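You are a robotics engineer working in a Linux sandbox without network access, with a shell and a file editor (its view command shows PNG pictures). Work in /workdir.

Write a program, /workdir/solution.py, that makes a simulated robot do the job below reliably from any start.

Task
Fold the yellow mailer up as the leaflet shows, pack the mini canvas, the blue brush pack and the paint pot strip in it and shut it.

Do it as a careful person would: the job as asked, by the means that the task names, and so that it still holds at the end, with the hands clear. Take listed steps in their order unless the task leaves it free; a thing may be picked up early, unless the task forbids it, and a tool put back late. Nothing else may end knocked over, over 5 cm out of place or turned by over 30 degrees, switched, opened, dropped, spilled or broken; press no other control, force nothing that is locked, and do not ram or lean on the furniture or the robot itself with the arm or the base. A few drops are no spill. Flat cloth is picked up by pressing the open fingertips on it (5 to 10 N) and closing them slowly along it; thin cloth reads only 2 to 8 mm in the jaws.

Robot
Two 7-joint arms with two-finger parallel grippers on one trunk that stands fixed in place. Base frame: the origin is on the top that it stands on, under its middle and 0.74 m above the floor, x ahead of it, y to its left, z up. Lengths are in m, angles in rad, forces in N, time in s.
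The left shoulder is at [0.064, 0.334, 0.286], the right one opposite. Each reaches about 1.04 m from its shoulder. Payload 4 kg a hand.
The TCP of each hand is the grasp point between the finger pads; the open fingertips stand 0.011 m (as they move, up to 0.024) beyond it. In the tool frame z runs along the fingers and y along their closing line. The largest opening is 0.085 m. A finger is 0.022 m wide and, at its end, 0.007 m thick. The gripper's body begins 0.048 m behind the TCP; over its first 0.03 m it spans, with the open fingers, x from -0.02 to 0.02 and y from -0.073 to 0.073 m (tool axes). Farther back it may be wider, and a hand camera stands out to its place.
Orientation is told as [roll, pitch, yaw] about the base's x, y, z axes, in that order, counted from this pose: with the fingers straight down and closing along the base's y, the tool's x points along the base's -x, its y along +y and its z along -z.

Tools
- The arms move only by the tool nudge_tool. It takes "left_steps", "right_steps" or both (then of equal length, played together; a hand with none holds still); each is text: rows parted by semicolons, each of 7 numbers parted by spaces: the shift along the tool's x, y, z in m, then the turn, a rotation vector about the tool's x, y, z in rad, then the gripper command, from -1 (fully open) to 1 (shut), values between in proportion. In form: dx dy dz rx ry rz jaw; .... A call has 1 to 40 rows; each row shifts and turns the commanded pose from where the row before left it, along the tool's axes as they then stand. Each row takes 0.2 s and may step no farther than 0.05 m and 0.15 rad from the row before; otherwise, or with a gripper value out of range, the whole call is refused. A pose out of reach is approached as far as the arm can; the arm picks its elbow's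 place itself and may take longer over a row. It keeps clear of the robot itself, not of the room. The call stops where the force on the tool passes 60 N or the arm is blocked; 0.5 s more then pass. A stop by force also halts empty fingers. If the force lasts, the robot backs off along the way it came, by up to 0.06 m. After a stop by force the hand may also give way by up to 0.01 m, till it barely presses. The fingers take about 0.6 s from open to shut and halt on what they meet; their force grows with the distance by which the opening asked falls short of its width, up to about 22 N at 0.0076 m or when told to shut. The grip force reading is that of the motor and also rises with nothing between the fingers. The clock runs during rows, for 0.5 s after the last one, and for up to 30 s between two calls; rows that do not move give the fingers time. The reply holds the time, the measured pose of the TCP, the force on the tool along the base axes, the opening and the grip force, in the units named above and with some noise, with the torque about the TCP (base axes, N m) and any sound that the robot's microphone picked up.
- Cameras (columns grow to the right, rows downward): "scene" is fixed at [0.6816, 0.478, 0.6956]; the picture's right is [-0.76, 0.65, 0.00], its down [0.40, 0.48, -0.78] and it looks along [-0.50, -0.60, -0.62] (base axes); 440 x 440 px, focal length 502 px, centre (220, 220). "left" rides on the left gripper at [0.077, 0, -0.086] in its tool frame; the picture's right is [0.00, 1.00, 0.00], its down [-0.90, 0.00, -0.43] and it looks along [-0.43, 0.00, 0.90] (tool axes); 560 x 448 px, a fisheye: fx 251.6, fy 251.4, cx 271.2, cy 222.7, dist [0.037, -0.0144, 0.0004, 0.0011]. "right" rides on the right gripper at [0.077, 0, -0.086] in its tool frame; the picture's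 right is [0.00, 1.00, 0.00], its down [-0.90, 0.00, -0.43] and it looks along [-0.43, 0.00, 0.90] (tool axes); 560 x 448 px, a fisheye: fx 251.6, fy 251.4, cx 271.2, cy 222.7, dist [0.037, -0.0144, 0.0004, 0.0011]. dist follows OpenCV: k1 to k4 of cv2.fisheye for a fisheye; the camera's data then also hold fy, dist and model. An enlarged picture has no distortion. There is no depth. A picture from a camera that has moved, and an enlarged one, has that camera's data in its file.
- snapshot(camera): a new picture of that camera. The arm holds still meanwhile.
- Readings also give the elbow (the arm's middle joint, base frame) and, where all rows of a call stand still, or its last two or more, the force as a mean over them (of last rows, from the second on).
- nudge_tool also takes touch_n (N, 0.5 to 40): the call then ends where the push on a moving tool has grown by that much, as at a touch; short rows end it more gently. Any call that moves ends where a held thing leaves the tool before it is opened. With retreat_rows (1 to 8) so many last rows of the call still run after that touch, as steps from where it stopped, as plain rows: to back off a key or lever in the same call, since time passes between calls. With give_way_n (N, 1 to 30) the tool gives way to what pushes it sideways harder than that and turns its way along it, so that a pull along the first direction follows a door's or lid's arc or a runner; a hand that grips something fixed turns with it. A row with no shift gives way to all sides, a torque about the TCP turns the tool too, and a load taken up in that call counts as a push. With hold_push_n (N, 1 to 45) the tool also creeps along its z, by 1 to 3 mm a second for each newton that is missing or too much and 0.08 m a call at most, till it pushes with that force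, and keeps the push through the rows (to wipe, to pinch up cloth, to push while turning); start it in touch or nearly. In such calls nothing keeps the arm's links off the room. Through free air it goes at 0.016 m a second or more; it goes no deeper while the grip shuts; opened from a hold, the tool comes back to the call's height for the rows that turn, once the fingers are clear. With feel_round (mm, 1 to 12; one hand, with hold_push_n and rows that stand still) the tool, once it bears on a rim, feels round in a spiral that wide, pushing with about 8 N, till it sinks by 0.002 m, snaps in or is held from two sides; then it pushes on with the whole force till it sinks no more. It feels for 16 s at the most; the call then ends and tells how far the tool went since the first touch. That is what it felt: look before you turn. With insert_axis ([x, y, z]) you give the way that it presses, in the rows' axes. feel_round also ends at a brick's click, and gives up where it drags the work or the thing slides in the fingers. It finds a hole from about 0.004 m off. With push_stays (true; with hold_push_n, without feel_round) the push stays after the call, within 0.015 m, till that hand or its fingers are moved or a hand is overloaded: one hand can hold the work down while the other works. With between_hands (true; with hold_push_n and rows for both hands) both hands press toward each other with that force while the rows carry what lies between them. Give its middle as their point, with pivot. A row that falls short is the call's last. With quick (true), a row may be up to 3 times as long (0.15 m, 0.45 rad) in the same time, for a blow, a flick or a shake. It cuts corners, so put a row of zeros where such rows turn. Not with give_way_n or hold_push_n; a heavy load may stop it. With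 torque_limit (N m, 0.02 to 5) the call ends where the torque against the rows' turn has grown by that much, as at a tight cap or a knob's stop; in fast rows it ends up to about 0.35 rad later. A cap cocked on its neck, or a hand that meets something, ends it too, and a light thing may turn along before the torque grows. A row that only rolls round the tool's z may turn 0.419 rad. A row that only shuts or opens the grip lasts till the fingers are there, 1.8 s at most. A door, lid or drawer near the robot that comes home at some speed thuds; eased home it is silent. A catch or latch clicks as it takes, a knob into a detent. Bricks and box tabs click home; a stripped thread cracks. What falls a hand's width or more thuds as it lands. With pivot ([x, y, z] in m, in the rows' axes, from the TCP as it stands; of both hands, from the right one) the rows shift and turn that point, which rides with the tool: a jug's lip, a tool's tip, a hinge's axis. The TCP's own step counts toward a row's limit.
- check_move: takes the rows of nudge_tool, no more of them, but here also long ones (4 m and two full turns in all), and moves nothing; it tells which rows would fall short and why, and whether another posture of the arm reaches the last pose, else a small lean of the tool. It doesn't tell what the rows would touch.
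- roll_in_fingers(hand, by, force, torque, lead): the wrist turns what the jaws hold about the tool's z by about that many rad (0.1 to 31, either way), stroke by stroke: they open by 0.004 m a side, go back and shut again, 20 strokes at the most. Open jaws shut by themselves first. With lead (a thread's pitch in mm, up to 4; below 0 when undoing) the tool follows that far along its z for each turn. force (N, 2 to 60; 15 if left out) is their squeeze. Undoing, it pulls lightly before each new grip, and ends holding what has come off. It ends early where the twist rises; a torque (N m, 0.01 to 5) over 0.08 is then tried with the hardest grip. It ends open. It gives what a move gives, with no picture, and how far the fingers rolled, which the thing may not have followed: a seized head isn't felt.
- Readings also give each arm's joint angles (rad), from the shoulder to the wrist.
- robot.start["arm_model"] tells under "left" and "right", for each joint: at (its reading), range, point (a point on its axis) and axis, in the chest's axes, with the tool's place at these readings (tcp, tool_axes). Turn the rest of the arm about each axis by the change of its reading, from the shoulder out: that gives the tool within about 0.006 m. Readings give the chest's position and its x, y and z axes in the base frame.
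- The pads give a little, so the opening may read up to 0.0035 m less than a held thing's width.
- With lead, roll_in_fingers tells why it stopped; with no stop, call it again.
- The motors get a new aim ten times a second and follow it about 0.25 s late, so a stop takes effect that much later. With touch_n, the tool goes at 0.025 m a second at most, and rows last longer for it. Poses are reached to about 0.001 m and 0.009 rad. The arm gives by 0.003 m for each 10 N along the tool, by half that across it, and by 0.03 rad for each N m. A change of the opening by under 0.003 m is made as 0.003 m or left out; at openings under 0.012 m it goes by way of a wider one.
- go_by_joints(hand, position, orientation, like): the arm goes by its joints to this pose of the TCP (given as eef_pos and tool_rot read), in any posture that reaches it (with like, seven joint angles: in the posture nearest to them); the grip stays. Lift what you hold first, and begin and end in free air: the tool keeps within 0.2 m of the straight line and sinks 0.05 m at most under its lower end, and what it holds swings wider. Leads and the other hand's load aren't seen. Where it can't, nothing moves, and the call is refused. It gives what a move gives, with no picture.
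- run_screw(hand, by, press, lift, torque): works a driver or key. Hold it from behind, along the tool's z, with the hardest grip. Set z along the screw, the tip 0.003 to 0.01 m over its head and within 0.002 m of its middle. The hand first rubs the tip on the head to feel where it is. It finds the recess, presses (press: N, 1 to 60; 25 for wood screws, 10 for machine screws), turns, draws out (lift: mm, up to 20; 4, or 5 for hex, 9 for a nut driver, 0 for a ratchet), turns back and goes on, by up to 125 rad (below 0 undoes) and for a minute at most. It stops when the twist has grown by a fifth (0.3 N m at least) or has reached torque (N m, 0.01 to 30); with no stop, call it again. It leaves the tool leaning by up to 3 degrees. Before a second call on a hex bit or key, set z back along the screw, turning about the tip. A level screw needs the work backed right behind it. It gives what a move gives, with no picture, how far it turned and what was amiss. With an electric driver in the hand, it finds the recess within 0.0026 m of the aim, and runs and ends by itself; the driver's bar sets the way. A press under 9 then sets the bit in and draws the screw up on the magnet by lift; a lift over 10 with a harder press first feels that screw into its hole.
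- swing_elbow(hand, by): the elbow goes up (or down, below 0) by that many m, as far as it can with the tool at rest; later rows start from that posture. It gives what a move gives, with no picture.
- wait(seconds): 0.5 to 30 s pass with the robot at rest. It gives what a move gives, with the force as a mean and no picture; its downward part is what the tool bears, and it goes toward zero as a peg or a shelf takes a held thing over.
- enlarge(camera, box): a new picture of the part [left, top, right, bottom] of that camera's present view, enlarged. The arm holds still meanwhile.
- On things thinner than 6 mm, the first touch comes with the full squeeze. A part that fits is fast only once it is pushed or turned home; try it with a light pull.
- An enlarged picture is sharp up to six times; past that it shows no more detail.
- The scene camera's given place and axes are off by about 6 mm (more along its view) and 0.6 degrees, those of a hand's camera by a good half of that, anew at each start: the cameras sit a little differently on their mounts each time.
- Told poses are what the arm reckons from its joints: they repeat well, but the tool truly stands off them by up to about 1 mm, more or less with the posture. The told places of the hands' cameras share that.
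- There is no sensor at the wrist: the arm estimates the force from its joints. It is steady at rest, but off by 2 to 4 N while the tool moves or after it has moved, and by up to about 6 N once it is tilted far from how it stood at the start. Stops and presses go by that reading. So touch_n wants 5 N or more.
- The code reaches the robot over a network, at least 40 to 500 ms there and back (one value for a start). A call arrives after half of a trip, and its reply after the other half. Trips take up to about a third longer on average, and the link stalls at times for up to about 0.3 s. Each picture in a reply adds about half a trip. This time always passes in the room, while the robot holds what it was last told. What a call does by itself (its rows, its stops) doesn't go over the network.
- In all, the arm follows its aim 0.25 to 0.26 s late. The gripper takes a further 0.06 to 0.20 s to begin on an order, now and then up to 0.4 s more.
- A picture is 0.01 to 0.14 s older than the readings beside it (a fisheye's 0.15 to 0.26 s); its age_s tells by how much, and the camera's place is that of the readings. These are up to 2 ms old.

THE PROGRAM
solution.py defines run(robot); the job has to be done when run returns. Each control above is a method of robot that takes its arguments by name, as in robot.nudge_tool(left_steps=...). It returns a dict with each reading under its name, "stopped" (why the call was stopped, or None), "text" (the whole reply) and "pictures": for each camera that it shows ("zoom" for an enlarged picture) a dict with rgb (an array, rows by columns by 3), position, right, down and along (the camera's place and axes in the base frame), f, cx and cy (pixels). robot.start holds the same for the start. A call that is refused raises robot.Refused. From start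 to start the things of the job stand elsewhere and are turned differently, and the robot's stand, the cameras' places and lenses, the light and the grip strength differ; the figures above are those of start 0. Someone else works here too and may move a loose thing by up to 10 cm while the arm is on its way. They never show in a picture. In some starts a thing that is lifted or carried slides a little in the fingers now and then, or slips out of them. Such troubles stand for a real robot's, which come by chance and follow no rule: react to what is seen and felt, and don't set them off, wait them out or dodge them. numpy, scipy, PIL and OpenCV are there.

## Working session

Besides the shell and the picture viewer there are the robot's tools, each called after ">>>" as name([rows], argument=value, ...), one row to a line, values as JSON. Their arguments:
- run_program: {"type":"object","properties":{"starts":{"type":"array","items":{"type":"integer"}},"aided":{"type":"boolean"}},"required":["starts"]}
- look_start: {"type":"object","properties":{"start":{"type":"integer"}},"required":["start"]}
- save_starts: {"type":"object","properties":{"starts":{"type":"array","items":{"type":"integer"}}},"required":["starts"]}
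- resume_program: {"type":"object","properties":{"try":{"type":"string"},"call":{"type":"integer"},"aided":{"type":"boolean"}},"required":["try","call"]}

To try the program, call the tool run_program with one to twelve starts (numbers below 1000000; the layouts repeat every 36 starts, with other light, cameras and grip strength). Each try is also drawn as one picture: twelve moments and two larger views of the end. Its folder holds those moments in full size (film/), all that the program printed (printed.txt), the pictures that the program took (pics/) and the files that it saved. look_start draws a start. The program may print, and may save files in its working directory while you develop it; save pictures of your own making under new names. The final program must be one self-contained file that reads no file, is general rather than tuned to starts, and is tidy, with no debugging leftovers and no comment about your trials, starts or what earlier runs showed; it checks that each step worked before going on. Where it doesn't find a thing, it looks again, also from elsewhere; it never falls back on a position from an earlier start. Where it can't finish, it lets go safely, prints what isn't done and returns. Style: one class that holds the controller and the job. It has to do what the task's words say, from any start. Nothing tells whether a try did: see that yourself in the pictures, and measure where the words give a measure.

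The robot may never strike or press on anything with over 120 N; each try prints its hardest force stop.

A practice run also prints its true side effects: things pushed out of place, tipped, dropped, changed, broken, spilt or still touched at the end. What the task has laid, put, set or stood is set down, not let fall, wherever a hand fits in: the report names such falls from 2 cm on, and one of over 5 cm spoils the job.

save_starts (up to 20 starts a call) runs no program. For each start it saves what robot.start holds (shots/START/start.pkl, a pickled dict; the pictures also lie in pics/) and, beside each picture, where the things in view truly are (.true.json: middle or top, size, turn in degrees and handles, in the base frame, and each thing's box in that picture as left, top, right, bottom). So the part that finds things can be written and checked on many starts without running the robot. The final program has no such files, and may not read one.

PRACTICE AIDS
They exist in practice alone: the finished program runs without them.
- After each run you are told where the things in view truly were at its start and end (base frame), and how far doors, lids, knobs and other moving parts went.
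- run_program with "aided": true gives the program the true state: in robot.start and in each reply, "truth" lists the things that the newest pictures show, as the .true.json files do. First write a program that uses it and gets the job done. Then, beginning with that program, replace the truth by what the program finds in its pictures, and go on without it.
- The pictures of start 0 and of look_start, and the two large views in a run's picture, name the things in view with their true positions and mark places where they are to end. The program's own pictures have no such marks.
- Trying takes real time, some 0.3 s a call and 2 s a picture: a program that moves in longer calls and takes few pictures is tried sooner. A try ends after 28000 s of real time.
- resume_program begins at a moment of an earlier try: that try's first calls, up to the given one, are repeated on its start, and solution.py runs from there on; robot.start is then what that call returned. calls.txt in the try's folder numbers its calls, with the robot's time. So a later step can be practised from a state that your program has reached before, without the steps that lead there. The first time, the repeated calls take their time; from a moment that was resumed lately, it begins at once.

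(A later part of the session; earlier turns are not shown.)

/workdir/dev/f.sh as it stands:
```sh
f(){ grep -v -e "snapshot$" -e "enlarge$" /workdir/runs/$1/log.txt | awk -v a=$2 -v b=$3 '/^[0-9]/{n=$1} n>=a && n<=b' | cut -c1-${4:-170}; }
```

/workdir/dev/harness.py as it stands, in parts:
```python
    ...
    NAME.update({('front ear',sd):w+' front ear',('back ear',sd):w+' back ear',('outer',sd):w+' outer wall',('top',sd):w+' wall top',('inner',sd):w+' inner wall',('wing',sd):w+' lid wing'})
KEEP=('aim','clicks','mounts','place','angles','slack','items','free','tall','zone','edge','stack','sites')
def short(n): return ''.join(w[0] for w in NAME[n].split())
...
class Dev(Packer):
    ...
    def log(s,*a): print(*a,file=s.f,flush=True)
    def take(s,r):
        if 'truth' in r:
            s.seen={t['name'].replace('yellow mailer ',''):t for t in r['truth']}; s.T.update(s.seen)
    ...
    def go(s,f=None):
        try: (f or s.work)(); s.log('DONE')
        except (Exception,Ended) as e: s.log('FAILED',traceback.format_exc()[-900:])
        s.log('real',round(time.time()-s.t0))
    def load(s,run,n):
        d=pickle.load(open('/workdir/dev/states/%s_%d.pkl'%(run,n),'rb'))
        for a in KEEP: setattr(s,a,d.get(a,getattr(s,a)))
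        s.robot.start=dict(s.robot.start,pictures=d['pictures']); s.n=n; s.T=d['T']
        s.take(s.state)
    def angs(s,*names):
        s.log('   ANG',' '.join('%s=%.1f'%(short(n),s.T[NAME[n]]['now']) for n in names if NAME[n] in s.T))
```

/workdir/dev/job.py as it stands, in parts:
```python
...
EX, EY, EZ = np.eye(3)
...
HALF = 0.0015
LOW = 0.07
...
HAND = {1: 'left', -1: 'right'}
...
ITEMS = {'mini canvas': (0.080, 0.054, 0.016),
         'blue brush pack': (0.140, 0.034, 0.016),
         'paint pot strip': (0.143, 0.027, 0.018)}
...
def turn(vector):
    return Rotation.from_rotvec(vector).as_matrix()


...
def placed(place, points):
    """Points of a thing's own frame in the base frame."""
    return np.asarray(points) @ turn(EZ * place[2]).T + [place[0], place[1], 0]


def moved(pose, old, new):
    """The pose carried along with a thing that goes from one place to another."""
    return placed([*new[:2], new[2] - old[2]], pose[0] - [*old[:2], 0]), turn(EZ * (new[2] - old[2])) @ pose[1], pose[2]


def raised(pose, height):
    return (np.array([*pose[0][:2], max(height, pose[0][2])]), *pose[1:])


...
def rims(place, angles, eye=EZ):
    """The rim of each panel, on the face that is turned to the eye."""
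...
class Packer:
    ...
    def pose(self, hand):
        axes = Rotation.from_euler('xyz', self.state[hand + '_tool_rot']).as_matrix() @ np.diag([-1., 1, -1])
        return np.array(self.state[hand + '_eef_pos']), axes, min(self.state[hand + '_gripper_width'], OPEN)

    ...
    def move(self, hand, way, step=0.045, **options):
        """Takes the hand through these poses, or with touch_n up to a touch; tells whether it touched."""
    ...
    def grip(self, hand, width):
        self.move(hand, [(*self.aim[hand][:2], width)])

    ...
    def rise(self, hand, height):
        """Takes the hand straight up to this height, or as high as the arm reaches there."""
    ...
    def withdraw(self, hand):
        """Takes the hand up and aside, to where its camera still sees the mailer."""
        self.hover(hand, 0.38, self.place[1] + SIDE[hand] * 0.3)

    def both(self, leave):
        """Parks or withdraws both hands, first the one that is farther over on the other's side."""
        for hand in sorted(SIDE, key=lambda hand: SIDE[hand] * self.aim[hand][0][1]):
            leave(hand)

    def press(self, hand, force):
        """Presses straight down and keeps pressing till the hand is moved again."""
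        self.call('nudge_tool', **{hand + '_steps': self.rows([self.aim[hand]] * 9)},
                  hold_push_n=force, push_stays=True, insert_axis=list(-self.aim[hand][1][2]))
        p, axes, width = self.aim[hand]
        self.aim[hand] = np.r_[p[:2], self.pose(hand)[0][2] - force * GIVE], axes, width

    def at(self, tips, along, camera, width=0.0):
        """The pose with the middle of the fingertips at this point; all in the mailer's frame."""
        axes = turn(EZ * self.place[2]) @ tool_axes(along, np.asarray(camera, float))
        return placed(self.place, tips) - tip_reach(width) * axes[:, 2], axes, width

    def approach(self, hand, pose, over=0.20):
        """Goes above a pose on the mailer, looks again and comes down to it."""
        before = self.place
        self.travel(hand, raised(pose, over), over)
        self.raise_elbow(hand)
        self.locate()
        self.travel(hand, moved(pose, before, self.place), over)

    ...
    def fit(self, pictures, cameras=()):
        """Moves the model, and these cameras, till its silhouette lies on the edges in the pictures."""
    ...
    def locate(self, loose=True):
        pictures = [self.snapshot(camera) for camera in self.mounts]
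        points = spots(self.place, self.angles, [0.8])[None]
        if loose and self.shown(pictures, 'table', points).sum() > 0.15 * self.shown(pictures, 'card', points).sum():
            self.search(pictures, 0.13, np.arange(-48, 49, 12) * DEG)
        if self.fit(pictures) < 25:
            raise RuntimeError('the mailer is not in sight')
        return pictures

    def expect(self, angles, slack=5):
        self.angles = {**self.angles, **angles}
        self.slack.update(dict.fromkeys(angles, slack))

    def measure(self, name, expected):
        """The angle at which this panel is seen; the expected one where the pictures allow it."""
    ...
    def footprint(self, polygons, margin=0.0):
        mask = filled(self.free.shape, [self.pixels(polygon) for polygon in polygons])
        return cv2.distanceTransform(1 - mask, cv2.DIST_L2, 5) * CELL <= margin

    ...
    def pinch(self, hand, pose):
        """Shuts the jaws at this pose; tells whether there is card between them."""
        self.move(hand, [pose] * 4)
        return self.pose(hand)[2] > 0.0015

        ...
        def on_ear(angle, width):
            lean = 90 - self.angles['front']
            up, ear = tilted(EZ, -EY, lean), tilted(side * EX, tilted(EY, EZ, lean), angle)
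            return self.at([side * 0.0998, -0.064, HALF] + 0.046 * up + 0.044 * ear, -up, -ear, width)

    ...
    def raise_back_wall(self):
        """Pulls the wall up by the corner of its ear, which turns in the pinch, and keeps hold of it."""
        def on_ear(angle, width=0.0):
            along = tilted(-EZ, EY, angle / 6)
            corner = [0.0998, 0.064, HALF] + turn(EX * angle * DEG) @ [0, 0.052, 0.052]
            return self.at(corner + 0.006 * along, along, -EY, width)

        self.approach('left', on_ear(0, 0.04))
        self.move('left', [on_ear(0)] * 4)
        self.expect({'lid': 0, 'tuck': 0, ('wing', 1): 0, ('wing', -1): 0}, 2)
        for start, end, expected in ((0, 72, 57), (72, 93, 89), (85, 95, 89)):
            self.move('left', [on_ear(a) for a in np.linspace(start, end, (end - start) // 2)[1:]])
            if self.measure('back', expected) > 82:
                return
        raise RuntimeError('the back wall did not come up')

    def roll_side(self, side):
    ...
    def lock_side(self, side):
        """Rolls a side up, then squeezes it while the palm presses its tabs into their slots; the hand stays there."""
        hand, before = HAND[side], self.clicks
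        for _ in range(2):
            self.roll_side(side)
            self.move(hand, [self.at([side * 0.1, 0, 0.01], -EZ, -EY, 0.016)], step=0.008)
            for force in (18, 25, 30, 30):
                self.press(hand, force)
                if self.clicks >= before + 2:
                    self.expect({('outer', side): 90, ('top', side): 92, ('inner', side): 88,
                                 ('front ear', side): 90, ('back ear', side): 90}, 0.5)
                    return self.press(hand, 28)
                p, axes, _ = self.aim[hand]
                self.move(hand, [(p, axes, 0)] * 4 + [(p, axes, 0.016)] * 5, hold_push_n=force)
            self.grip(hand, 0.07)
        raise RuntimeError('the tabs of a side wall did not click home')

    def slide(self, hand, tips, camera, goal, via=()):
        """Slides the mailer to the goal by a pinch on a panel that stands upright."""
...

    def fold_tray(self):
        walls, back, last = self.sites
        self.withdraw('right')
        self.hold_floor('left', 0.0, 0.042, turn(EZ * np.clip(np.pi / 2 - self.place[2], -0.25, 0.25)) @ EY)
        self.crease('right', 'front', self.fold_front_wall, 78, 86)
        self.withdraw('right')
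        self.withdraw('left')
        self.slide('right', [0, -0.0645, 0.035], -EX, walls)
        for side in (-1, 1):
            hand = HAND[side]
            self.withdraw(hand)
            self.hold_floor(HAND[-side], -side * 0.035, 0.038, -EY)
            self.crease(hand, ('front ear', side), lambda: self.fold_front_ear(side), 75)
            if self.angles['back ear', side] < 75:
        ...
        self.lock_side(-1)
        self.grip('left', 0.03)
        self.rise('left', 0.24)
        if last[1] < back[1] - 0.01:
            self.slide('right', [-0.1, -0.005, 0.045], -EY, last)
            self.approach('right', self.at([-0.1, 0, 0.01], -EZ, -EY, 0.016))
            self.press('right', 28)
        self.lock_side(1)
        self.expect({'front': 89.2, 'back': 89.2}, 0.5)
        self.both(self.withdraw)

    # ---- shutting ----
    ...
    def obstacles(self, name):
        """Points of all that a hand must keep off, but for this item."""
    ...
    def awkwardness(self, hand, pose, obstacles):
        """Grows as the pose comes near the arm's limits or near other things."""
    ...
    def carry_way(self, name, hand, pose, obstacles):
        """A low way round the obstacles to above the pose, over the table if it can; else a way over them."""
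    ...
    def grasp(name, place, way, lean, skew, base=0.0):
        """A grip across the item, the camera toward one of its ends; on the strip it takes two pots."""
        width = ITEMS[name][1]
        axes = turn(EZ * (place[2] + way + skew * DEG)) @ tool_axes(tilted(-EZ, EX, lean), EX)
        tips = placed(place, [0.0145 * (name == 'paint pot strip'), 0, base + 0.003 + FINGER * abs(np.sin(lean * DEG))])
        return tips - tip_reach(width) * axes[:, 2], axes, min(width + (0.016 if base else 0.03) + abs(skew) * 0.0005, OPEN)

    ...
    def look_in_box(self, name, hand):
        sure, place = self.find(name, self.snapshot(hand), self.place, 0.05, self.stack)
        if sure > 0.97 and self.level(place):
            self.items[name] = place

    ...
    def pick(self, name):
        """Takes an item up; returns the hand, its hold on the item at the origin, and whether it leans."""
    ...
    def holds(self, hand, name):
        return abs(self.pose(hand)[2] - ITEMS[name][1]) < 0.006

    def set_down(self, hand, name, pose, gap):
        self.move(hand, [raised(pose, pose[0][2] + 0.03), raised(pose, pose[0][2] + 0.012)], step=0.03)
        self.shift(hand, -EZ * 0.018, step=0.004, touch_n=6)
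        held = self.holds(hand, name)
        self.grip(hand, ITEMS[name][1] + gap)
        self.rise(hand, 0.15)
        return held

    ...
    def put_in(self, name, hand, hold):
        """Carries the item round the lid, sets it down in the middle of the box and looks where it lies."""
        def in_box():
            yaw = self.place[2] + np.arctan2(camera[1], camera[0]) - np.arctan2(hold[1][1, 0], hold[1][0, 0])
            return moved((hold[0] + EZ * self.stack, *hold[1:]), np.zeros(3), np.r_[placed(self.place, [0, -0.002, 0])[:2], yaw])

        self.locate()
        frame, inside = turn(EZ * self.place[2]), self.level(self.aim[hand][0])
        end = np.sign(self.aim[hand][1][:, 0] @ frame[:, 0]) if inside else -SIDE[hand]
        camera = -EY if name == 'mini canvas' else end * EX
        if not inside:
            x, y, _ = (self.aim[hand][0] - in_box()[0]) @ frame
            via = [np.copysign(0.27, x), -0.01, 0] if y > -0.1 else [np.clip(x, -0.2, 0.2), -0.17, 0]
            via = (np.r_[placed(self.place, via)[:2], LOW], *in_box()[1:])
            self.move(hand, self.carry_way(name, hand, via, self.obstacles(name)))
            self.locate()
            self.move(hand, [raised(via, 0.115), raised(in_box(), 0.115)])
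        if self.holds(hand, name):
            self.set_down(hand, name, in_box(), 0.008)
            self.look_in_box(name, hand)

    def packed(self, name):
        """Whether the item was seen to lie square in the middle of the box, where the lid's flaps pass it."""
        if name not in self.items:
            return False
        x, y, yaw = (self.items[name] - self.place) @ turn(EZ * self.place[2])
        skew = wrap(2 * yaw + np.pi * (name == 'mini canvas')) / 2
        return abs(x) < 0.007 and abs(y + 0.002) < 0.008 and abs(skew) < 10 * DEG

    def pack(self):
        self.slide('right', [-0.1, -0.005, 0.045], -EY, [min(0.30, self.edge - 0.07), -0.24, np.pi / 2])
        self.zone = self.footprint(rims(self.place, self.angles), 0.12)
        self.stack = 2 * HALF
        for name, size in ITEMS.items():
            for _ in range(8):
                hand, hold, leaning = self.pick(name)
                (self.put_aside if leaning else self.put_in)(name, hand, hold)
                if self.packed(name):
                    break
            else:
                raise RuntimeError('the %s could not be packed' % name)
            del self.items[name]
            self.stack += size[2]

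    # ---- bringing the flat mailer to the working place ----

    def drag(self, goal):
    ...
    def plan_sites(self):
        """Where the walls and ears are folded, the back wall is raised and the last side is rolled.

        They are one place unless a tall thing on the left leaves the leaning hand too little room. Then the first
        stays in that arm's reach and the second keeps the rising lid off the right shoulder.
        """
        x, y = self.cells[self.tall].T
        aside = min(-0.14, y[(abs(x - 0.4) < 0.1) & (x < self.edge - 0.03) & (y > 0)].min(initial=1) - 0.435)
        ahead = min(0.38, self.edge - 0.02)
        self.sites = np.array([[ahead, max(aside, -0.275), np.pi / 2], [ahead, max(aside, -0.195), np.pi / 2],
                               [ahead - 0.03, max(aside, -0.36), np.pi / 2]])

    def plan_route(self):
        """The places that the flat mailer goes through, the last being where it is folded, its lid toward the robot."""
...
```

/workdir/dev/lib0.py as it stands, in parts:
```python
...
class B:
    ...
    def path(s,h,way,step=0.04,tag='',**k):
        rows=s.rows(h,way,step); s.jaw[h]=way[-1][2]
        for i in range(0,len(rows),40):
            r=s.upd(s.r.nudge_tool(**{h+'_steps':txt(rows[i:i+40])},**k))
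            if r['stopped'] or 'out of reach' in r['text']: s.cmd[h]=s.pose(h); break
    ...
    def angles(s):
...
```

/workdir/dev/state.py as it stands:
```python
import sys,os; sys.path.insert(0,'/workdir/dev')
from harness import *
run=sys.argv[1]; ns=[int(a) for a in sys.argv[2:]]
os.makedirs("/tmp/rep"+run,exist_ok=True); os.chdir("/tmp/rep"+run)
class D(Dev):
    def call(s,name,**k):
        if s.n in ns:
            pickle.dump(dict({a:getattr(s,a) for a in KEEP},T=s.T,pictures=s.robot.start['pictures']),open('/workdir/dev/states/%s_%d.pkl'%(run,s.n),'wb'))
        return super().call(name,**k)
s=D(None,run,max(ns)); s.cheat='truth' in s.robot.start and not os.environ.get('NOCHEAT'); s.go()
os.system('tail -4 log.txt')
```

```bash
cd /workdir; grep -H "left the tool" runs/0[34]*/log.txt | grep -E "put_in|put_aside|pick|set_down" | sed 's/stopped in//; s/: the held thing left the tool; the commanded pose is now the measured one//' | cut -c6-230; echo; for d in runs/04[1457]*; do echo -n "$(basename $d):$(grep -c 'grip<pick' $d/log.txt) "; done; ls runs/047_start44; tail -3 runs/047_start44/printed.txt; sed -n '332,334p' runs/047_start44/calls.txt | cut -c1-200
```

```text
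044_start40/log.txt:35 90 put_aside<clear R tip[279 341 47] e[-183 -62 1] F[-2 0 -1] w0.0 STOP  row 6 (right hand) canvas[456 -167 8 -22 0]
045_start66/log.txt:348 641 pick<pack R tip[400 244 20] e[-1 3 1] F[0 0 -1] w13.7 STOP  row 2 (right hand)
045_start66/log.txt:349 641 pick<pack R tip[400 243 21] e[-1 2 2] F[-1 0 -1] w0.0 STOP  row 1 (right hand)
047_start40/log.txt:43 113 put_aside<clear R tip[234 309 44] e[-240 -95 -2] F[0 -1 0] w23.6 STOP  row 5 (right hand) canvas[436 -138 8 -14 0]
047_start44/log.txt:332 742 put_in<pack R tip[-10 -2 91] e[-10 0 0] F[0 2 0] w0.0 STOP  row 8 (right hand) box(300, -236, 90, 0) canvas[301 -235 11 0 0] brush[304 -363 61 -90 54]

041_start1:0 041_start12:4 041_start14:9 041_start7:1 044_start37:0 044_start40:2 044_start43:1 044_start44:1 044_start49:1 044_start60:2 044_start66:2 044_start69:2 045_start37:0 045_start40:2 045_start43:1 045_start44:1 045_start49:5 045_start60:2 045_start66:7 045_start69:1 047_start37:5 047_start40:3 047_start43:1 047_start44:5 047_start48:5 047_start53:2 047_start60:6 047_start69:5 calls.txt
film
film.png
log.txt
pics
printed.txt
replies.pkl
solution.py
332 742.2 s nudge_tool
333 743.3 s nudge_tool
334 745.3 s nudge_tool
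```

```bash
cd /workdir; python - <<'P'
s=open('dev/job.py').read()
def rep(a,b):
    global s
    assert s.count(a)==1,(s.count(a),a)
    s=s.replace(a,b)
rep("""        if self.fit(pictures) < 25:
""","""        if self.fit(pictures) < 25 and loose:
""")
rep("""        self.approach('left', on_ear(0, 0.04))
        self.move('left', [on_ear(0)] * 4)
        self.expect({'lid': 0, 'tuck': 0, ('wing', 1): 0, ('wing', -1): 0}, 2)
        for start, end, expected in ((0, 72, 57), (72, 93, 89), (85, 95, 89)):
            self.move('left', [on_ear(a) for a in np.linspace(start, end, (end - start) // 2)[1:]])
            if self.measure('back', expected) > 82:
                return
        raise RuntimeError('the back wall did not come up')
""","""        def pull(start, end, lag, drag):
            \"\"\"The mailer is dragged along a little and the wall lags behind; tells whether the wall stands.\"\"\"
            self.move('left', [on_ear(angle) for angle in np.arange(end, start, -2)[::-1]])
            self.place = self.place + turn(EZ * self.place[2]) @ [0, -drag, -6 * drag]
            self.expect({'back': end - lag}, 4)
            self.locate(loose=False)
            p, _, width = self.pose('left')
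            return width > 0.0015 and p[2] < on_ear(84)[0][2] and self.angles['back'] > 80

        self.expect({'lid': 0, 'tuck': 0, ('wing', 1): 0, ('wing', -1): 0}, 2)
        for _ in range(3):
            start = self.angles['back']
            self.approach('left', on_ear(start, 0.04))
            if self.pinch('left', on_ear(start)) and (pull(start, 72, 13, 0.0065) or pull(72, 93, 6, 0) or pull(85, 95, 7, 0)):
                return
            self.grip('left', 0.04)
            self.rise('left', 0.20)
            self.measure('back', start)
        raise RuntimeError('the back wall did not come up')
""")
rep("""            for force in (18, 25, 30, 30):
                self.press(hand, force)
                if self.clicks >= before + 2:
                    self.expect({('outer', side): 90, ('top', side): 92, ('inner', side): 88,
                                 ('front ear', side): 90, ('back ear', side): 90}, 0.5)
                    return self.press(hand, 28)
                p, axes, _ = self.aim[hand]
                self.move(hand, [(p, axes, 0)] * 4 + [(p, axes, 0.016)] * 5, hold_push_n=force)
""","""            self.press(hand, 18)
            for light in (7, 10, 5, 12, 7):
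                shut, parted = (*self.aim[hand][:2], 0), (*self.aim[hand][:2], 0.016)
                if self.clicks < before + 2:
                    self.move(hand, [shut] * 9, hold_push_n=light)
                    self.move(hand, [shut] * 6 + [parted] * 6, hold_push_n=28)
                if self.clicks >= before + 2:
                    self.expect({('outer', side): 90, ('top', side): 92, ('inner', side): 88,
                                 ('front ear', side): 90, ('back ear', side): 90}, 0.5)
                    return self.press(hand, 28)
""")
rep('''"""Rolls a side up, then squeezes it while the palm presses its tabs into their slots; the hand stays there."""''',
    '''"""Rolls a side up; the jaws bring its tabs over their slots, the palm presses them in and stays there."""''')
rep("""        if not inside:
            x, y, _ = (self.aim[hand][0] - in_box()[0]) @ frame
            via = [np.copysign(0.27, x), -0.01, 0] if y > -0.1 else [np.clip(x, -0.2, 0.2), -0.17, 0]
            via = (np.r_[placed(self.place, via)[:2], LOW], *in_box()[1:])
            self.move(hand, self.carry_way(name, hand, via, self.obstacles(name)))
            self.locate()
            self.move(hand, [raised(via, 0.115), raised(in_box(), 0.115)])
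        if self.holds(hand, name):
            self.set_down(hand, name, in_box(), 0.008)
            self.look_in_box(name, hand)
""","""        x, y, _ = (self.aim[hand][0] - in_box()[0]) @ frame
        if not inside:
            via = [np.copysign(0.27, x), -0.01, 0] if y > -0.1 else [np.clip(x, -0.2, 0.2), -0.17, 0]
            via = (np.r_[placed(self.place, via)[:2], LOW], *in_box()[1:])
            self.move(hand, self.carry_way(name, hand, via, self.obstacles(name)))
            self.locate()
            if not self.holds(hand, name):
                return
            self.move(hand, [raised(via, 0.115), raised(in_box(), 0.115)])
        if self.holds(hand, name):
            self.set_down(hand, name, in_box(), 0.008)
        self.rise(hand, 0.15)
        self.look_in_box(name, hand)
        if name not in self.items:
            self.dislodge(np.sign(x))

    def dislodge(self, side):
        \"\"\"Frees an item that fell on a side wall: pushes in what rests on one, and slides the box off what leans outside.\"\"\"
        for end, hand in HAND.items():
            self.both(self.withdraw)
            self.approach(hand, self.at([end * 0.2, 0, 0.083], -EZ, -EY))
            self.move(hand, [self.at([end * 0.1, 0, 0.083], -EZ, -EY)], touch_n=8)
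        self.both(self.withdraw)
        self.slide('right', [0, -0.0645, 0.04], -EX, self.sites[3] - side * 0.1 * EY)
""")
rep("""        self.slide('right', [-0.1, -0.005, 0.045], -EY, [min(0.30, self.edge - 0.07), -0.24, np.pi / 2])
        self.zone = self.footprint(rims(self.place, self.angles), 0.12)
        self.stack = 2 * HALF
        for name, size in ITEMS.items():
""","""        self.slide('right', [0, -0.0645, 0.04], -EX, self.sites[3])
        self.zone = self.footprint(rims(self.place, self.angles), 0.12)
        self.stack = 2 * HALF
        for name, size in ITEMS.items():
""")
rep("""            self.stack += size[2]
""","""            self.stack += size[2]
        self.both(self.withdraw)
        self.slide('right', [0, -0.0645, 0.04], -EX, self.sites[3])
""")
open('dev/job.py','w').write(s)
P
grep -n "sites" dev/job.py; grep -n "self.slide(" dev/job.py
```

```text
278:        self.edge = self.sites = None
775:        walls, back, last = self.sites
1099:        self.slide('right', [0, -0.0645, 0.04], -EX, self.sites[3] - side * 0.1 * EY)
1110:        self.slide('right', [0, -0.0645, 0.04], -EX, self.sites[3])
1124:        self.slide('right', [0, -0.0645, 0.04], -EX, self.sites[3])
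1147:    def plan_sites(self):
1156:        self.sites = np.array([[ahead, max(aside, -0.275), np.pi / 2], [ahead, max(aside, -0.195), np.pi / 2],
1161:        site = self.sites[0]
1179:            hands = [placed(site, lifted(RECTANGLE * [0.31, 0.04], 0)) for site in self.sites[:2]]
1180:            self.zone = self.footprint(swept(route + list(self.sites)) + hands, 0.02)
1203:        self.plan_sites()
781:        self.slide('right', [0, -0.0645, 0.035], -EX, walls)
792:            self.slide('right', [0, -0.0645, 0.035], -EX, back)
802:            self.slide('right', [-0.1, -0.005, 0.045], -EY, last)
1099:        self.slide('right', [0, -0.0645, 0.04], -EX, self.sites[3] - side * 0.1 * EY)
1110:        self.slide('right', [0, -0.0645, 0.04], -EX, self.sites[3])
1124:        self.slide('right', [0, -0.0645, 0.04], -EX, self.sites[3])
1197:        self.slide(hand, [side * 0.0998, 0.10, 0.03], lid * EY, route[-1], route[2:-1])
```

```bash
cd /workdir; python - <<'P'
s=open('dev/job.py').read()
def rep(a,b,n=1):
    global s
    assert s.count(a)==n,(s.count(a),a)
    s=s.replace(a,b)
rep("self.edge = self.sites = None","self.edge = self.sites = self.dock = None")
rep("""        self.both(self.withdraw)
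        self.slide('right', [0, -0.0645, 0.04], -EX, self.sites[3] - side * 0.1 * EY)
""","""        self.bring(self.dock - side * 0.1 * EY)
""")
rep("""        self.both(self.withdraw)
        self.slide('right', [0, -0.0645, 0.04], -EX, self.sites[3])
""","""        self.bring(self.dock)
""")
rep("""        self.slide('right', [0, -0.0645, 0.04], -EX, self.sites[3])
""","""        self.bring(self.dock)
""")
rep("""        self.withdraw('right')
        self.withdraw('left')
        self.slide('right', [0, -0.0645, 0.035], -EX, walls)
""","""        self.bring(walls)
""")
rep("""            self.slide('right', [0, -0.0645, 0.035], -EX, back)
""","""            self.bring(back)
""")
rep("""    def fold_tray(self):
""","""    def bring(self, goal):
        \"\"\"Slides the mailer to the goal by its front wall.\"\"\"
        self.both(self.withdraw)
        self.slide('right', [0, -0.0645, 0.04], -EX, goal)

    def fold_tray(self):
""")
rep("""        self.expect({'front': 89.2, 'back': 89.2}, 0.5)
        self.both(self.withdraw)
""","""        self.expect({'front': 89.2, 'back': 89.2}, 0.5)
""")
rep("""                               [ahead - 0.03, max(aside, -0.36), np.pi / 2]])
""","""                               [ahead - 0.03, max(aside, -0.36), np.pi / 2]])
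        self.dock = np.array([min(0.30, self.edge - 0.07), -0.24, np.pi / 2])
""")
rep('''        """Where the walls and ears are folded, the back wall is raised and the last side is rolled.

        They are one place''','''        """Where the walls and ears are folded, the back wall is raised and the last side is rolled; where it is packed.

        The three sites are one place''')
open('dev/job.py','w').write(s)
h=open('dev/harness.py').read()
h=h.replace("'stack','sites')","'stack','sites','dock')").replace("{a:getattr(s,a) for a in KEEP}","{a:getattr(s,a,None) for a in KEEP}")
h=h.replace("        s.take(s.state)\n","        s.take(s.state)\n        if s.dock is None and s.edge: s.plan_sites()\n")
open('dev/harness.py','w').write(h)
P
sed -i 's/{a:getattr(s,a) for a in KEEP}/{a:getattr(s,a,None) for a in KEEP}/' dev/state.py
sed -n '/def plan_sites/,/def plan_route/p' dev/job.py; sed -n '/def fold_tray/,/# ---- shutting/p' dev/job.py
cat > solution.py <<'P'
import sys; sys.path.insert(0,'/workdir/dev')
from harness import *
def run(robot):
    s=Dev(robot); s.load('047_start44',325)
    def f():
        name='blue brush pack'
        hold=moved((s.grasp(name,np.zeros(3),np.pi,0,0)[:2]+(0,)),np.zeros(3),np.zeros(3))
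        s.items.pop(name,None)
        s.put_in(name,'right',hold)
        for _ in range(4):
            if s.packed(name): break
            hand, hold, leaning = s.pick(name)
            (s.put_aside if leaning else s.put_in)(name, hand, hold)
        s.log('PACKED',s.packed(name))
        s.bring(s.dock)
    s.go(f)
P
grep -n "^32[3-7] " runs/047_start44/log.txt | cut -c1-100
```

```text
    def plan_sites(self):
        """Where the walls and ears are folded, the back wall is raised and the last side is rolled; where it is packed.

        The three sites are one place unless a tall thing on the left leaves the leaning hand too little room. Then the first
        stays in that arm's reach and the second keeps the rising lid off the right shoulder.
        """
        x, y = self.cells[self.tall].T
        aside = min(-0.14, y[(abs(x - 0.4) < 0.1) & (x < self.edge - 0.03) & (y > 0)].min(initial=1) - 0.435)
        ahead = min(0.38, self.edge - 0.02)
        self.sites = np.array([[ahead, max(aside, -0.275), np.pi / 2], [ahead, max(aside, -0.195), np.pi / 2],
                               [ahead - 0.03, max(aside, -0.36), np.pi / 2]])
        self.dock = np.array([min(0.30, self.edge - 0.07), -0.24, np.pi / 2])

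    def plan_route(self):
    def fold_tray(self):
        walls, back, last = self.sites
        self.withdraw('right')
        self.hold_floor('left', 0.0, 0.042, turn(EZ * np.clip(np.pi / 2 - self.place[2], -0.25, 0.25)) @ EY)
        self.crease('right', 'front', self.fold_front_wall, 78, 86)
        self.bring(walls)
        for side in (-1, 1):
            hand = HAND[side]
            self.withdraw(hand)
            self.hold_floor(HAND[-side], -side * 0.035, 0.038, -EY)
            self.crease(hand, ('front ear', side), lambda: self.fold_front_ear(side), 75)
            if self.angles['back ear', side] < 75:
                self.crease(hand, ('back ear', side), lambda: self.fold_back_ear(side, hand, 18), 75)
            self.crease(hand, ('outer', side), lambda: self.bend_side(side), 25, 45)
        self.withdraw('left')
        if back[1] > walls[1] + 0.01:
            self.bring(back)
        self.hold_floor('right', -0.025, -0.008, -EY, 0.055, 28)
        self.raise_back_wall()
        self.rise('right', 0.24)
        self.shift('left', turn(EZ * self.place[2]) @ [0, 0.015, -0.002], step=0.004)
        self.place = np.r_[placed(self.place, [0, 0.01, 0])[:2], self.place[2]]
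        self.lock_side(-1)
        self.grip('left', 0.03)
        self.rise('left', 0.24)
        if last[1] < back[1] - 0.01:
            self.slide('right', [-0.1, -0.005, 0.045], -EY, last)
            self.approach('right', self.at([-0.1, 0, 0.01], -EZ, -EY, 0.016))
            self.press('right', 28)
        self.lock_side(1)
        self.expect({'front': 89.2, 'back': 89.2}, 0.5)

    # ---- shutting ----
410:323 727 grip<pick R tip[-333 67 4] e[-1 1 1] F[0 1 -1] w33.1
411:324 729 pick<pack R tip[-333 67 25] e[0 1 2] F[-1 3 -1] w33.1 brush[233 -571 29 86 0]
412:325 729 put_in<pack snapshot
413:326 729 put_in<pack snapshot
414:327 729 put_in<pack enlarge
```

>>> resume_program(try="047_start44", call=324, aided=true)

```text
start 44: the program ran to its end; ended at 762 s after 17 calls; force stops 0; side effects: none; picture: runs/051_start44/film.png
truly, at the start (base frame, m): yellow mailer middle [0.345, -0.197, 0.002], turned 94.0 degrees; mini canvas middle [0.012, 0.147, 0.008], turned 63.0 degrees; yellow mailer inside top [0.341, -0.198, 0.003], turned 94.0 degrees; blue brush pack middle [0.234, -0.572, 0.008], turned 86.0 degrees; paint pot strip middle [0.278, 0.128, 0.009], turned -149.0 degrees; yellow mailer right front ear middle [0.436, -0.062, 0.002], turned to -0.0 degrees (shut 90.0, open 0.0); yellow mailer left inner wall middle [0.361, -0.419, 0.002], turned to 0.0 degrees (shut 90.0, open 0.0); yellow mailer left wall top middle [0.358, -0.379, 0.002], turned to 0.0 degrees (shut 90.0, open 0.0); yellow mailer front wall middle [0.446, -0.19, 0.002], turned to 0.0 degrees (shut 90.0, open 0.0); yellow mailer right wall top middle [0.332, -0.016, 0.002], turned to 0.0 degrees (shut 90.0, open 0.0); yellow mailer right outer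 wall middle [0.335, -0.057, 0.002], turned to -0.0 degrees (shut 90.0, open 0.0); yellow mailer right inner wall middle [0.329, 0.024, 0.002], turned to 0.0 degrees (shut 90.0, open 0.0); yellow mailer left outer wall middle [0.355, -0.338, 0.002], turned to -0.0 degrees (shut 90.0, open 0.0); yellow mailer left front ear middle [0.454, -0.319, 0.002], turned to -0.0 degrees (shut 90.0, open 0.0); yellow mailer left back ear middle [0.254, -0.333, 0.002], turned to 0.0 degrees (shut 90.0, open 0.0); yellow mailer right back ear middle [0.236, -0.076, 0.002], turned to 0.0 degrees (shut 90.0, open 0.0)
truly, at the end (base frame, m): yellow mailer middle [0.299, -0.239, 0.002], turned 90.0 degrees; mini canvas middle [0.3, -0.238, 0.011], turned 0.0 degrees; yellow mailer inside top [0.295, -0.239, 0.003], turned 90.0 degrees; blue brush pack middle [0.301, -0.239, 0.027], turned -90.0 degrees; paint pot strip middle [0.198, 0.156, 0.009], turned -89.0 degrees; yellow mailer left lid wing middle [0.233, -0.36, 0.139], turned to 0.3 degrees (shut 90.0, open 0.0); yellow mailer right lid wing middle [0.233, -0.119, 0.139], turned to 0.2 degrees (shut 90.0, open 0.0); yellow mailer left wall top middle [0.299, -0.339, 0.077], turned to 89.5 degrees (shut 90.0, open 0.0); yellow mailer right wall top middle [0.298, -0.139, 0.077], turned to 90.8 degrees (shut 90.0, open 0.0); yellow mailer tuck flap middle [0.231, -0.239, 0.235], turned to -0.0 degrees (shut 90.0, open 0.0); yellow mailer left outer wall middle [0.299, -0.343, 0.039], turned to 89.6 degrees (shut 90.0, open 0.0); yellow mailer right outer wall middle [0.298, -0.136, 0.039], turned to 89.6 degrees (shut 90.0, open 0.0); yellow mailer left inner wall middle [0.299, -0.336, 0.04], turned to 90.0 degrees (shut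 90.0, open 0.0); yellow mailer right inner wall middle [0.298, -0.143, 0.039], turned to 88.7 degrees (shut 90.0, open 0.0); yellow mailer left back ear middle [0.263, -0.339, 0.038], turned to 89.6 degrees (shut 90.0, open 0.0); yellow mailer lid middle [0.233, -0.239, 0.139], turned to -0.2 degrees (shut 90.0, open 0.0)
truly, parts that move: yellow mailer right front ear turns from 90 (shut) to 0 (open) degrees: -0 at the start, -26.5 to 156.4 on the way, 89.6 at the end; yellow mailer left inner wall turns from 90 (shut) to 0 (open) degrees: 0 at the start, 0 to 124.2 on the way, 90 at the end; yellow mailer left wall top turns from 90 (shut) to 0 (open) degrees: 0 at the start, 0 to 91.4 on the way, 89.5 at the end; yellow mailer front wall turns from 90 (shut) to 0 (open) degrees: 0 at the start, 0 to 146.2 on the way, 89.4 at the end; yellow mailer right wall top turns from 90 (shut) to 0 (open) degrees: 0 at the start, 0 to 90.9 on the way, 90.8 at the end; yellow mailer right outer wall turns from 90 (shut) to 0 (open) degrees: -0 at the start, -0 to 90.3 on the way, 89.6 at the end; yellow mailer right inner wall turns from 90 (shut) to 0 (open) degrees: 0 at the start, 0 to 109.8 on the way, 88.7 at the end; yellow mailer left outer wall turns from 90 (shut) to 0 (open) degrees: -0 at the start, -0 to 90.4 on the way, 89.6 at the end
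```

```bash
cd /workdir; . dev/f.sh; f 051_start44 0 999 190 | grep -v -e hover -e "^FIT"
```

```text
326 729 put_in<f snapshot lbe=90 low=90 lwt=90 liw=90 lfe=90 bw=89 fw=89 box(300, -239, 90, 0) canvas[301 -238 11 0 0] brush[233 -571 28 86 0] pot[198 156 9 -89 0]
329 737 put_in<f R tip[-270 -9 47] e[0 1 1] F[-1 3 -2] w33.1 brush[309 -510 51 -90 1]
333 742 put_in<f R tip[1 -2 90] e[1 0 -1] F[0 2 -1] w33.1 rwt=91 riw=89 row=90 rfe=90 rbe=90 brush[302 -238 92 -90 1]
334 744 set_down<put_in R tip[0 -2 33] e[0 0 -1] F[0 1 0] w33.1 brush[302 -239 34 -90 1]
335 746 set_down<put_in R tip[0 -2 26] e[0 0 10] F[-2 2 3] w33.1 STOP stopped in row 4 (right hand): the force on the tool changed by as much as was asked; the commanded pose now l brush[302
336 747 grip<set_down R tip[0 -2 27] e[0 0 0] F[-1 2 0] w42.0 box(299, -239, 90, 0)
337 748 rise<set_down R tip[0 -1 127] e[0 1 0] F[0 4 -1] w42.0
FIND blue brush pack 1.26 [ 301. -240.  270.] [-0. -1.  0.]
PACKED True
DONE
real 55
```

```bash
cd /workdir; cat > solution.py <<'P'
import sys; sys.path.insert(0,'/workdir/dev')
from harness import *
def run(robot):
    s=Dev(robot); s.load('047_start44',325)
    def f():
        name='blue brush pack'; hand='right'
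        hold=moved((s.grasp(name,np.zeros(3),np.pi,0,0)[:2]+(0,)),np.zeros(3),np.zeros(3))
        s.items.pop(name,None)
        s.put_in(name,'right',hold)
        for X in (-0.13,-0.06,0.085):
            hand, hold, leaning = s.pick(name)
            s.rise(hand,0.115); p,R,w=s.aim[hand]
            s.move(hand,[(np.r_[placed(s.place,[X,-0.004,0])[:2],0.115],R,0)]); s.grip(hand,0.06); s.grip(hand,0)
            s.move(hand,[(p,R,0)]); s.rise(hand,0.15); s.log('DROPPED',X)
            s.look_in_box(name,hand)
            if name not in s.items: s.dislodge(np.sign(X))
            for _ in range(4):
                if s.packed(name): break
                hand, hold, leaning = s.pick(name)
                (s.put_aside if leaning else s.put_in)(name, hand, hold)
            s.log('PACKED',s.packed(name))
            s.bring(s.dock)
    s.go(f)
P
```

```text
(no output)
```

>>> resume_program(try="047_start44", call=324, aided=true)

```text
start 44: the program ran to its end; ended at 777 s after 25 calls; force stops 0; side effects: kit brushes is still touched; picture: runs/052_start44/film.png
truly, at the start (base frame, m): yellow mailer middle [0.345, -0.197, 0.002], turned 94.0 degrees; mini canvas middle [0.012, 0.147, 0.008], turned 63.0 degrees; yellow mailer inside top [0.341, -0.198, 0.003], turned 94.0 degrees; blue brush pack middle [0.234, -0.572, 0.008], turned 86.0 degrees; paint pot strip middle [0.278, 0.128, 0.009], turned -149.0 degrees; yellow mailer right front ear middle [0.436, -0.062, 0.002], turned to -0.0 degrees (shut 90.0, open 0.0); yellow mailer left inner wall middle [0.361, -0.419, 0.002], turned to 0.0 degrees (shut 90.0, open 0.0); yellow mailer left wall top middle [0.358, -0.379, 0.002], turned to 0.0 degrees (shut 90.0, open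 0.0); yellow mailer front wall middle [0.446, -0.19, 0.002], turned to 0.0 degrees (shut 90.0, open 0.0); yellow mailer right wall top middle [0.332, -0.016, 0.002], turned to 0.0 degrees (shut 90.0, open 0.0); yellow mailer right outer wall middle [0.335, -0.057, 0.002], turned to -0.0 degrees (shut 90.0, open 0.0); yellow mailer right inner wall middle [0.329, 0.024, 0.002], turned to 0.0 degrees (shut 90.0, open 0.0); yellow mailer left outer wall middle [0.355, -0.338, 0.002], turned to -0.0 degrees (shut 90.0, open 0.0); yellow mailer left front ear middle [0.454, -0.319, 0.002], turned to -0.0 degrees (shut 90.0, open 0.0); yellow mailer left back ear middle [0.254, -0.333, 0.002], turned to 0.0 degrees (shut 90.0, open 0.0); yellow mailer right back ear middle [0.236, -0.076, 0.002], turned to 0.0 degrees (shut 90.0, open 0.0)
truly, at the end (base frame, m): yellow mailer middle [0.297, -0.239, 0.002], turned 90.0 degrees; mini canvas middle [0.299, -0.237, 0.011], turned 0.0 degrees; yellow mailer inside top [0.293, -0.239, 0.003], turned 90.0 degrees; blue brush pack middle [0.302, -0.351, 0.096], turned -90.0 degrees; paint pot strip middle [0.198, 0.156, 0.009], turned -89.0 degrees; yellow mailer left wall top middle [0.298, -0.339, 0.077], turned to 89.5 degrees (shut 90.0, open 0.0); yellow mailer left lid wing middle [0.23, -0.359, 0.139], turned to 0.3 degrees (shut 90.0, open 0.0); yellow mailer left outer wall middle [0.298, -0.343, 0.039], turned to 89.6 degrees (shut 90.0, open 0.0); yellow mailer left inner wall middle [0.298, -0.335, 0.04], turned to 90.0 degrees (shut 90.0, open 0.0); yellow mailer lid middle [0.23, -0.239, 0.139], turned to -1.4 degrees (shut 90.0, open 0.0); yellow mailer front wall middle [0.362, -0.239, 0.039], turned to 89.4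 degrees (shut 90.0, open 0.0); yellow mailer back wall middle [0.233, -0.239, 0.039], turned to 89.3 degrees (shut 90.0, open 0.0); yellow mailer tuck flap middle [0.227, -0.239, 0.235], turned to -0.0 degrees (shut 90.0, open 0.0); yellow mailer right wall top middle [0.297, -0.139, 0.077], turned to 90.8 degrees (shut 90.0, open 0.0); yellow mailer right inner wall middle [0.297, -0.143, 0.039], turned to 88.7 degrees (shut 90.0, open 0.0); yellow mailer right outer wall middle [0.297, -0.135, 0.039], turned to 89.6 degrees (shut 90.0, open 0.0)
truly, parts that move: yellow mailer right front ear turns from 90 (shut) to 0 (open) degrees: -0 at the start, -0 to -0 on the way, -0 at the end; yellow mailer left inner wall turns from 90 (shut) to 0 (open) degrees: 0 at the start, 0 to 90 on the way, 90 at the end; yellow mailer left wall top turns from 90 (shut) to 0 (open) degrees: 0 at the start, 0 to 89.5 on the way, 89.5 at the end; yellow mailer front wall turns from 90 (shut) to 0 (open) degrees: 0 at the start, 0 to 89.4 on the way, 89.4 at the end; yellow mailer right wall top turns from 90 (shut) to 0 (open) degrees: 0 at the start, 0 to 90.8 on the way, 90.8 at the end; yellow mailer right outer wall turns from 90 (shut) to 0 (open) degrees: -0 at the start, -0 to 89.6 on the way, 89.6 at the end; yellow mailer right inner wall turns from 90 (shut) to 0 (open) degrees: 0 at the start, 0 to 88.7 on the way, 88.7 at the end; yellow mailer left outer wall turns from 90 (shut) to 0 (open) degrees: -0 at the start, -0 to 89.6 on the way, 89.6 at the end
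```

```bash
cd /workdir; . dev/f.sh; f 052_start44 339 999 250 | grep -v -e "^FIT" | awk '!/hover/ || /brush|box/' | sed 's/stopped in//; s/; the commanded pose.* one//; s/the commanded pose now l//'
```

```text
342 757 reaches<choose check_move ['every row is in reach']
CHOSE left [ 0.301 -0.24   0.045] ((0, 0, 0),) n 26 top 0.32
343 766 pick<f L tip[-1 -1 129] e[1 1 0] F[2 -1 1] w50.4
FIND blue brush pack 1.15 [ 301. -240.  270.] [-1. -1. -1.]
345 769 pick<f L tip[-1 -1 47] e[1 1 0] F[0 0 1] w50.4 l=-2
346 771 pick<f L tip[-1 -1 25] e[1 1 1] F[3 -1 0] w50.4
347 772 grip<pick L tip[0 0 23] e[1 1 1] F[1 -2 -1] w33.1 box(297, -239, 90, 0)
348 774 pick<f L tip[0 0 43] e[1 1 1] F[1 1 -1] w33.1 brush[299 -238 47 -90 0]
349 775 rise<f L tip[0 0 92] e[1 2 0] F[2 -1 -2] w33.1 brush[299 -238 96 -90 0]
350 777 f L tip[-113 -3 92] e[17 1 0] F[3 -2 -1] w33.1 ['left hand out of reach, approached as far as the arm can: row 3 (row 3: joint 4 at its end (1 is at the shoulder); short by 0.017 m and 0.0 rad)'] brush[302 -351 96 -90 0]
FAILED Traceback (most recent call last):
  File "/workdir/dev/harness.py", line 117, in go
    try: (f or s.work)(); s.log('DONE')
         ~~~~~~~~~~~~~^^
  File "solution.py", line 13, in f
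    s.move(hand,[(np.r_[placed(s.place,[X,-0.004,0])[:2],0.115],R,0)]); s.grip(hand,0.06); s.grip(hand,0)
    ~~~~~~^^^^^^^^^^^^^^^^^^^^^^^^^^^^^^^^^^^^^^^^^^^^^^^^^^^^^^^^^^^^
  File "/workdir/dev/job.py", line 326, in move
    raise RuntimeError('the %s hand fell short' % hand)
RuntimeError: the left hand fell short

real 85
```

```bash
cd /workdir; python - <<'P'
s=open('solution.py').read()
s=s.replace("            hand, hold, leaning = s.pick(name)\n            s.rise","            s.awkwardness=lambda h,p,o: Packer.awkwardness(s,h,p,o)+50*(SIDE[h]*X<0)\n            hand, hold, leaning = s.pick(name); del s.awkwardness\n            s.rise")
open('solution.py','w').write(s)
P
```

```text
(no output)
```

>>> resume_program(try="047_start44", call=324, aided=true)

```text
start 44: the program ran to its end; ended at 933 s after 91 calls; force stops 0; side effects: none; picture: runs/053_start44/film.png
truly, at the start (base frame, m): yellow mailer middle [0.345, -0.197, 0.002], turned 94.0 degrees; mini canvas middle [0.012, 0.147, 0.008], turned 63.0 degrees; yellow mailer inside top [0.341, -0.198, 0.003], turned 94.0 degrees; blue brush pack middle [0.234, -0.572, 0.008], turned 86.0 degrees; paint pot strip middle [0.278, 0.128, 0.009], turned -149.0 degrees; yellow mailer right front ear middle [0.436, -0.062, 0.002], turned to -0.0 degrees (shut 90.0, open 0.0); yellow mailer left inner wall middle [0.361, -0.419, 0.002], turned to 0.0 degrees (shut 90.0, open 0.0); yellow mailer left wall top middle [0.358, -0.379, 0.002], turned to 0.0 degrees (shut 90.0, open 0.0); yellow mailer front wall middle [0.446, -0.19, 0.002], turned to 0.0 degrees (shut 90.0, open 0.0); yellow mailer right wall top middle [0.332, -0.016, 0.002], turned to 0.0 degrees (shut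 90.0, open 0.0); yellow mailer right outer wall middle [0.335, -0.057, 0.002], turned to -0.0 degrees (shut 90.0, open 0.0); yellow mailer right inner wall middle [0.329, 0.024, 0.002], turned to 0.0 degrees (shut 90.0, open 0.0); yellow mailer left outer wall middle [0.355, -0.338, 0.002], turned to -0.0 degrees (shut 90.0, open 0.0); yellow mailer left front ear middle [0.454, -0.319, 0.002], turned to -0.0 degrees (shut 90.0, open 0.0); yellow mailer left back ear middle [0.254, -0.333, 0.002], turned to 0.0 degrees (shut 90.0, open 0.0); yellow mailer right back ear middle [0.236, -0.076, 0.002], turned to 0.0 degrees (shut 90.0, open 0.0)
truly, at the end (base frame, m): yellow mailer middle [0.291, -0.12, 0.002], turned 93.0 degrees; mini canvas middle [0.292, -0.12, 0.011], turned 3.0 degrees; yellow mailer inside top [0.287, -0.12, 0.003], turned 93.0 degrees; blue brush pack middle [0.301, -0.264, 0.052], turned -87.0 degrees; paint pot strip middle [0.198, 0.156, 0.009], turned -89.0 degrees; yellow mailer left lid wing middle [0.23, -0.243, 0.139], turned to 0.3 degrees (shut 90.0, open 0.0); canvas ledge middle [0.256, 0.685, 0.011], turned 0.0 degrees; yellow mailer left wall top middle [0.295, -0.22, 0.077], turned to 86.9 degrees (shut 90.0, open 0.0); easel head rail middle [0.256, 0.76, 0.007], turned -180.0 degrees; yellow mailer left outer wall middle [0.295, -0.223, 0.039], turned to 89.6 degrees (shut 90.0, open 0.0); yellow mailer left front ear middle [0.331, -0.218, 0.038], turned to 89.6 degrees (shut 90.0, open 0.0); yellow mailer left inner wall middle [0.295, -0.216, 0.04], turned to 92.6 degrees (shut 90.0, open 0.0); yellow mailer left back ear middle [0.26, -0.221, 0.038], turned to 89.6 degrees (shut 90.0, open 0.0); yellow mailer tuck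 flap middle [0.223, -0.123, 0.235], turned to -0.0 degrees (shut 90.0, open 0.0)
truly, parts that move: yellow mailer right front ear turns from 90 (shut) to 0 (open) degrees: -0 at the start, -0 to 89.6 on the way, 89.6 at the end; yellow mailer left inner wall turns from 90 (shut) to 0 (open) degrees: 0 at the start, 0 to 92.6 on the way, 92.6 at the end; yellow mailer left wall top turns from 90 (shut) to 0 (open) degrees: 0 at the start, 0 to 89.5 on the way, 86.9 at the end; yellow mailer front wall turns from 90 (shut) to 0 (open) degrees: 0 at the start, 0 to 89.4 on the way, 89.4 at the end; yellow mailer right wall top turns from 90 (shut) to 0 (open) degrees: 0 at the start, 0 to 90.8 on the way, 90.7 at the end; yellow mailer right outer wall turns from 90 (shut) to 0 (open) degrees: -0 at the start, -0 to 89.6 on the way, 89.6 at the end; yellow mailer right inner wall turns from 90 (shut) to 0 (open) degrees: 0 at the start, 0 to 88.8 on the way, 88.8 at the end; yellow mailer left outer wall turns from 90 (shut) to 0 (open) degrees: -0 at the start, -0 to 90.3 on the way, 89.6 at the end
```

```bash
cd /workdir; . dev/f.sh; f 053_start44 339 999 250 | grep -v -e "^FIT" | awk '!/hover/ || /brush|box/' | sed 's/stopped in//; s/; the commanded pose.* one//; s/the commanded pose now l//'
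```

```text
342 757 reaches<choose check_move ['every row is in reach']
CHOSE right [ 0.301 -0.24   0.045] ((3.141592653589793, 0, 0),) n 16 top 0.32
343 762 pick<f R tip[-1 -2 130] e[1 0 1] F[1 2 0] w50.4
FIND blue brush pack 1.25 [ 299. -240.  270.] [-2. -1.  0.]
345 765 pick<f R tip[-1 0 47] e[0 0 1] F[-1 1 -1] w50.4 box(298, -239, 90, 0)
346 767 pick<f R tip[-1 -1 25] e[1 0 1] F[0 1 -2] w50.4
347 768 grip<pick R tip[-1 -1 23] e[1 0 1] F[-1 1 -2] w33.1
348 770 pick<f R tip[-1 0 42] e[1 0 0] F[0 2 1] w33.1 brush[300 -239 46 -90 0]
349 771 rise<f R tip[-1 -1 93] e[0 -1 2] F[1 2 -1] w33.1 brush[301 -240 97 -90 0]
350 773 f R tip[-131 -3 90] e[-1 1 -2] F[0 1 -1] w33.1 brush[303 -370 94 -90 0]
351 774 grip<f R tip[-130 -3 95] e[0 1 -1] F[0 1 -2] w60.0 brush[304 -372 57 -90 48]
352 776 grip<f R tip[-130 -3 89] e[0 1 -1] F[0 1 -2] w0.0
353 778 f R tip[0 -1 93] e[1 0 1] F[-1 0 5] w0.0 lwt=88 box(293, -143, 92, 0) canvas[295 -143 11 3 0] brush[303 -276 86 -89 0]
354 779 rise<f R tip[0 0 124] e[1 1 -1] F[0 3 0] w0.0 brush[302 -276 57 -88 48]
DROPPED -0.13
359 792 approach<dislodge L tip[199 -1 175] e[-1 -1 -1] F[0 0 -1] w0.0
363 797 approach<dislodge L tip[200 0 83] e[0 0 0] F[1 0 1] w0.0
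364 802 dislodge<f L tip[100 0 83] e[0 0 0] F[2 -2 -2] w0.0
368 810 approach<dislodge R tip[-200 0 176] e[0 0 0] F[0 2 -2] w0.0
372 815 approach<dislodge R tip[-200 0 83] e[0 0 0] F[-1 2 0] w0.0
373 820 dislodge<f R tip[-103 0 83] e[-3 0 0] F[-1 3 0] w0.0 STOP  row 3 (right hand): the force on the tool changed by as much as was asked;  liw=93 box(291, -120, 93, 0) canvas[292 -120 11 3 0] brush[301 -264 52 -8
FIND blue brush pack 0.94 [ 304. -260.  268.] [ 3.  4. -4.]
FIND blue brush pack 0.88 [ 304. -260.  270.] [ 3.  4. -3.]
FIND blue brush pack 0.80 [ -12. -278.    8.] [-313.  -14.  -84.]
FAILED Traceback (most recent call last):
  File "/workdir/dev/harness.py", line 117, in go
    try: (f or s.work)(); s.log('DONE')
         ~~~~~~~~~~~~~^^
  File "solution.py", line 20, in f
    hand, hold, leaning = s.pick(name)
                          ~~~~~~^^^^^^
  File "/workdir/dev/job.py", line 1001, in pick
    self.search_item(name)
    ~~~~~~~~~~~~~~~~^^^^^^
  File "/workdir/dev/job.py", line 988, in search_item
    raise RuntimeError('the %s was not found' % name)
RuntimeError: the blue brush pack was not found

real 285
```

```bash
cd /workdir; python - <<'P'
s=open('solution.py').read()
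s=s.replace("s.grip(hand,0.06); s.grip(hand,0)\n            s.move(hand,[(p,R,0)]); s.rise(hand,0.15)","s.grip(hand,0.06); s.rise(hand,0.15)\n            s.move(hand,[raised((p,R,0),0.15)]); s.rise(hand,0.15)")
open('solution.py','w').write(s)
s=open('dev/job.py').read()
s=s.replace("self.bring(self.dock - side * 0.1 * EY)","self.bring(self.place - side * 0.09 * EY)")
open('dev/job.py','w').write(s)
P
```

```text
(no output)
```

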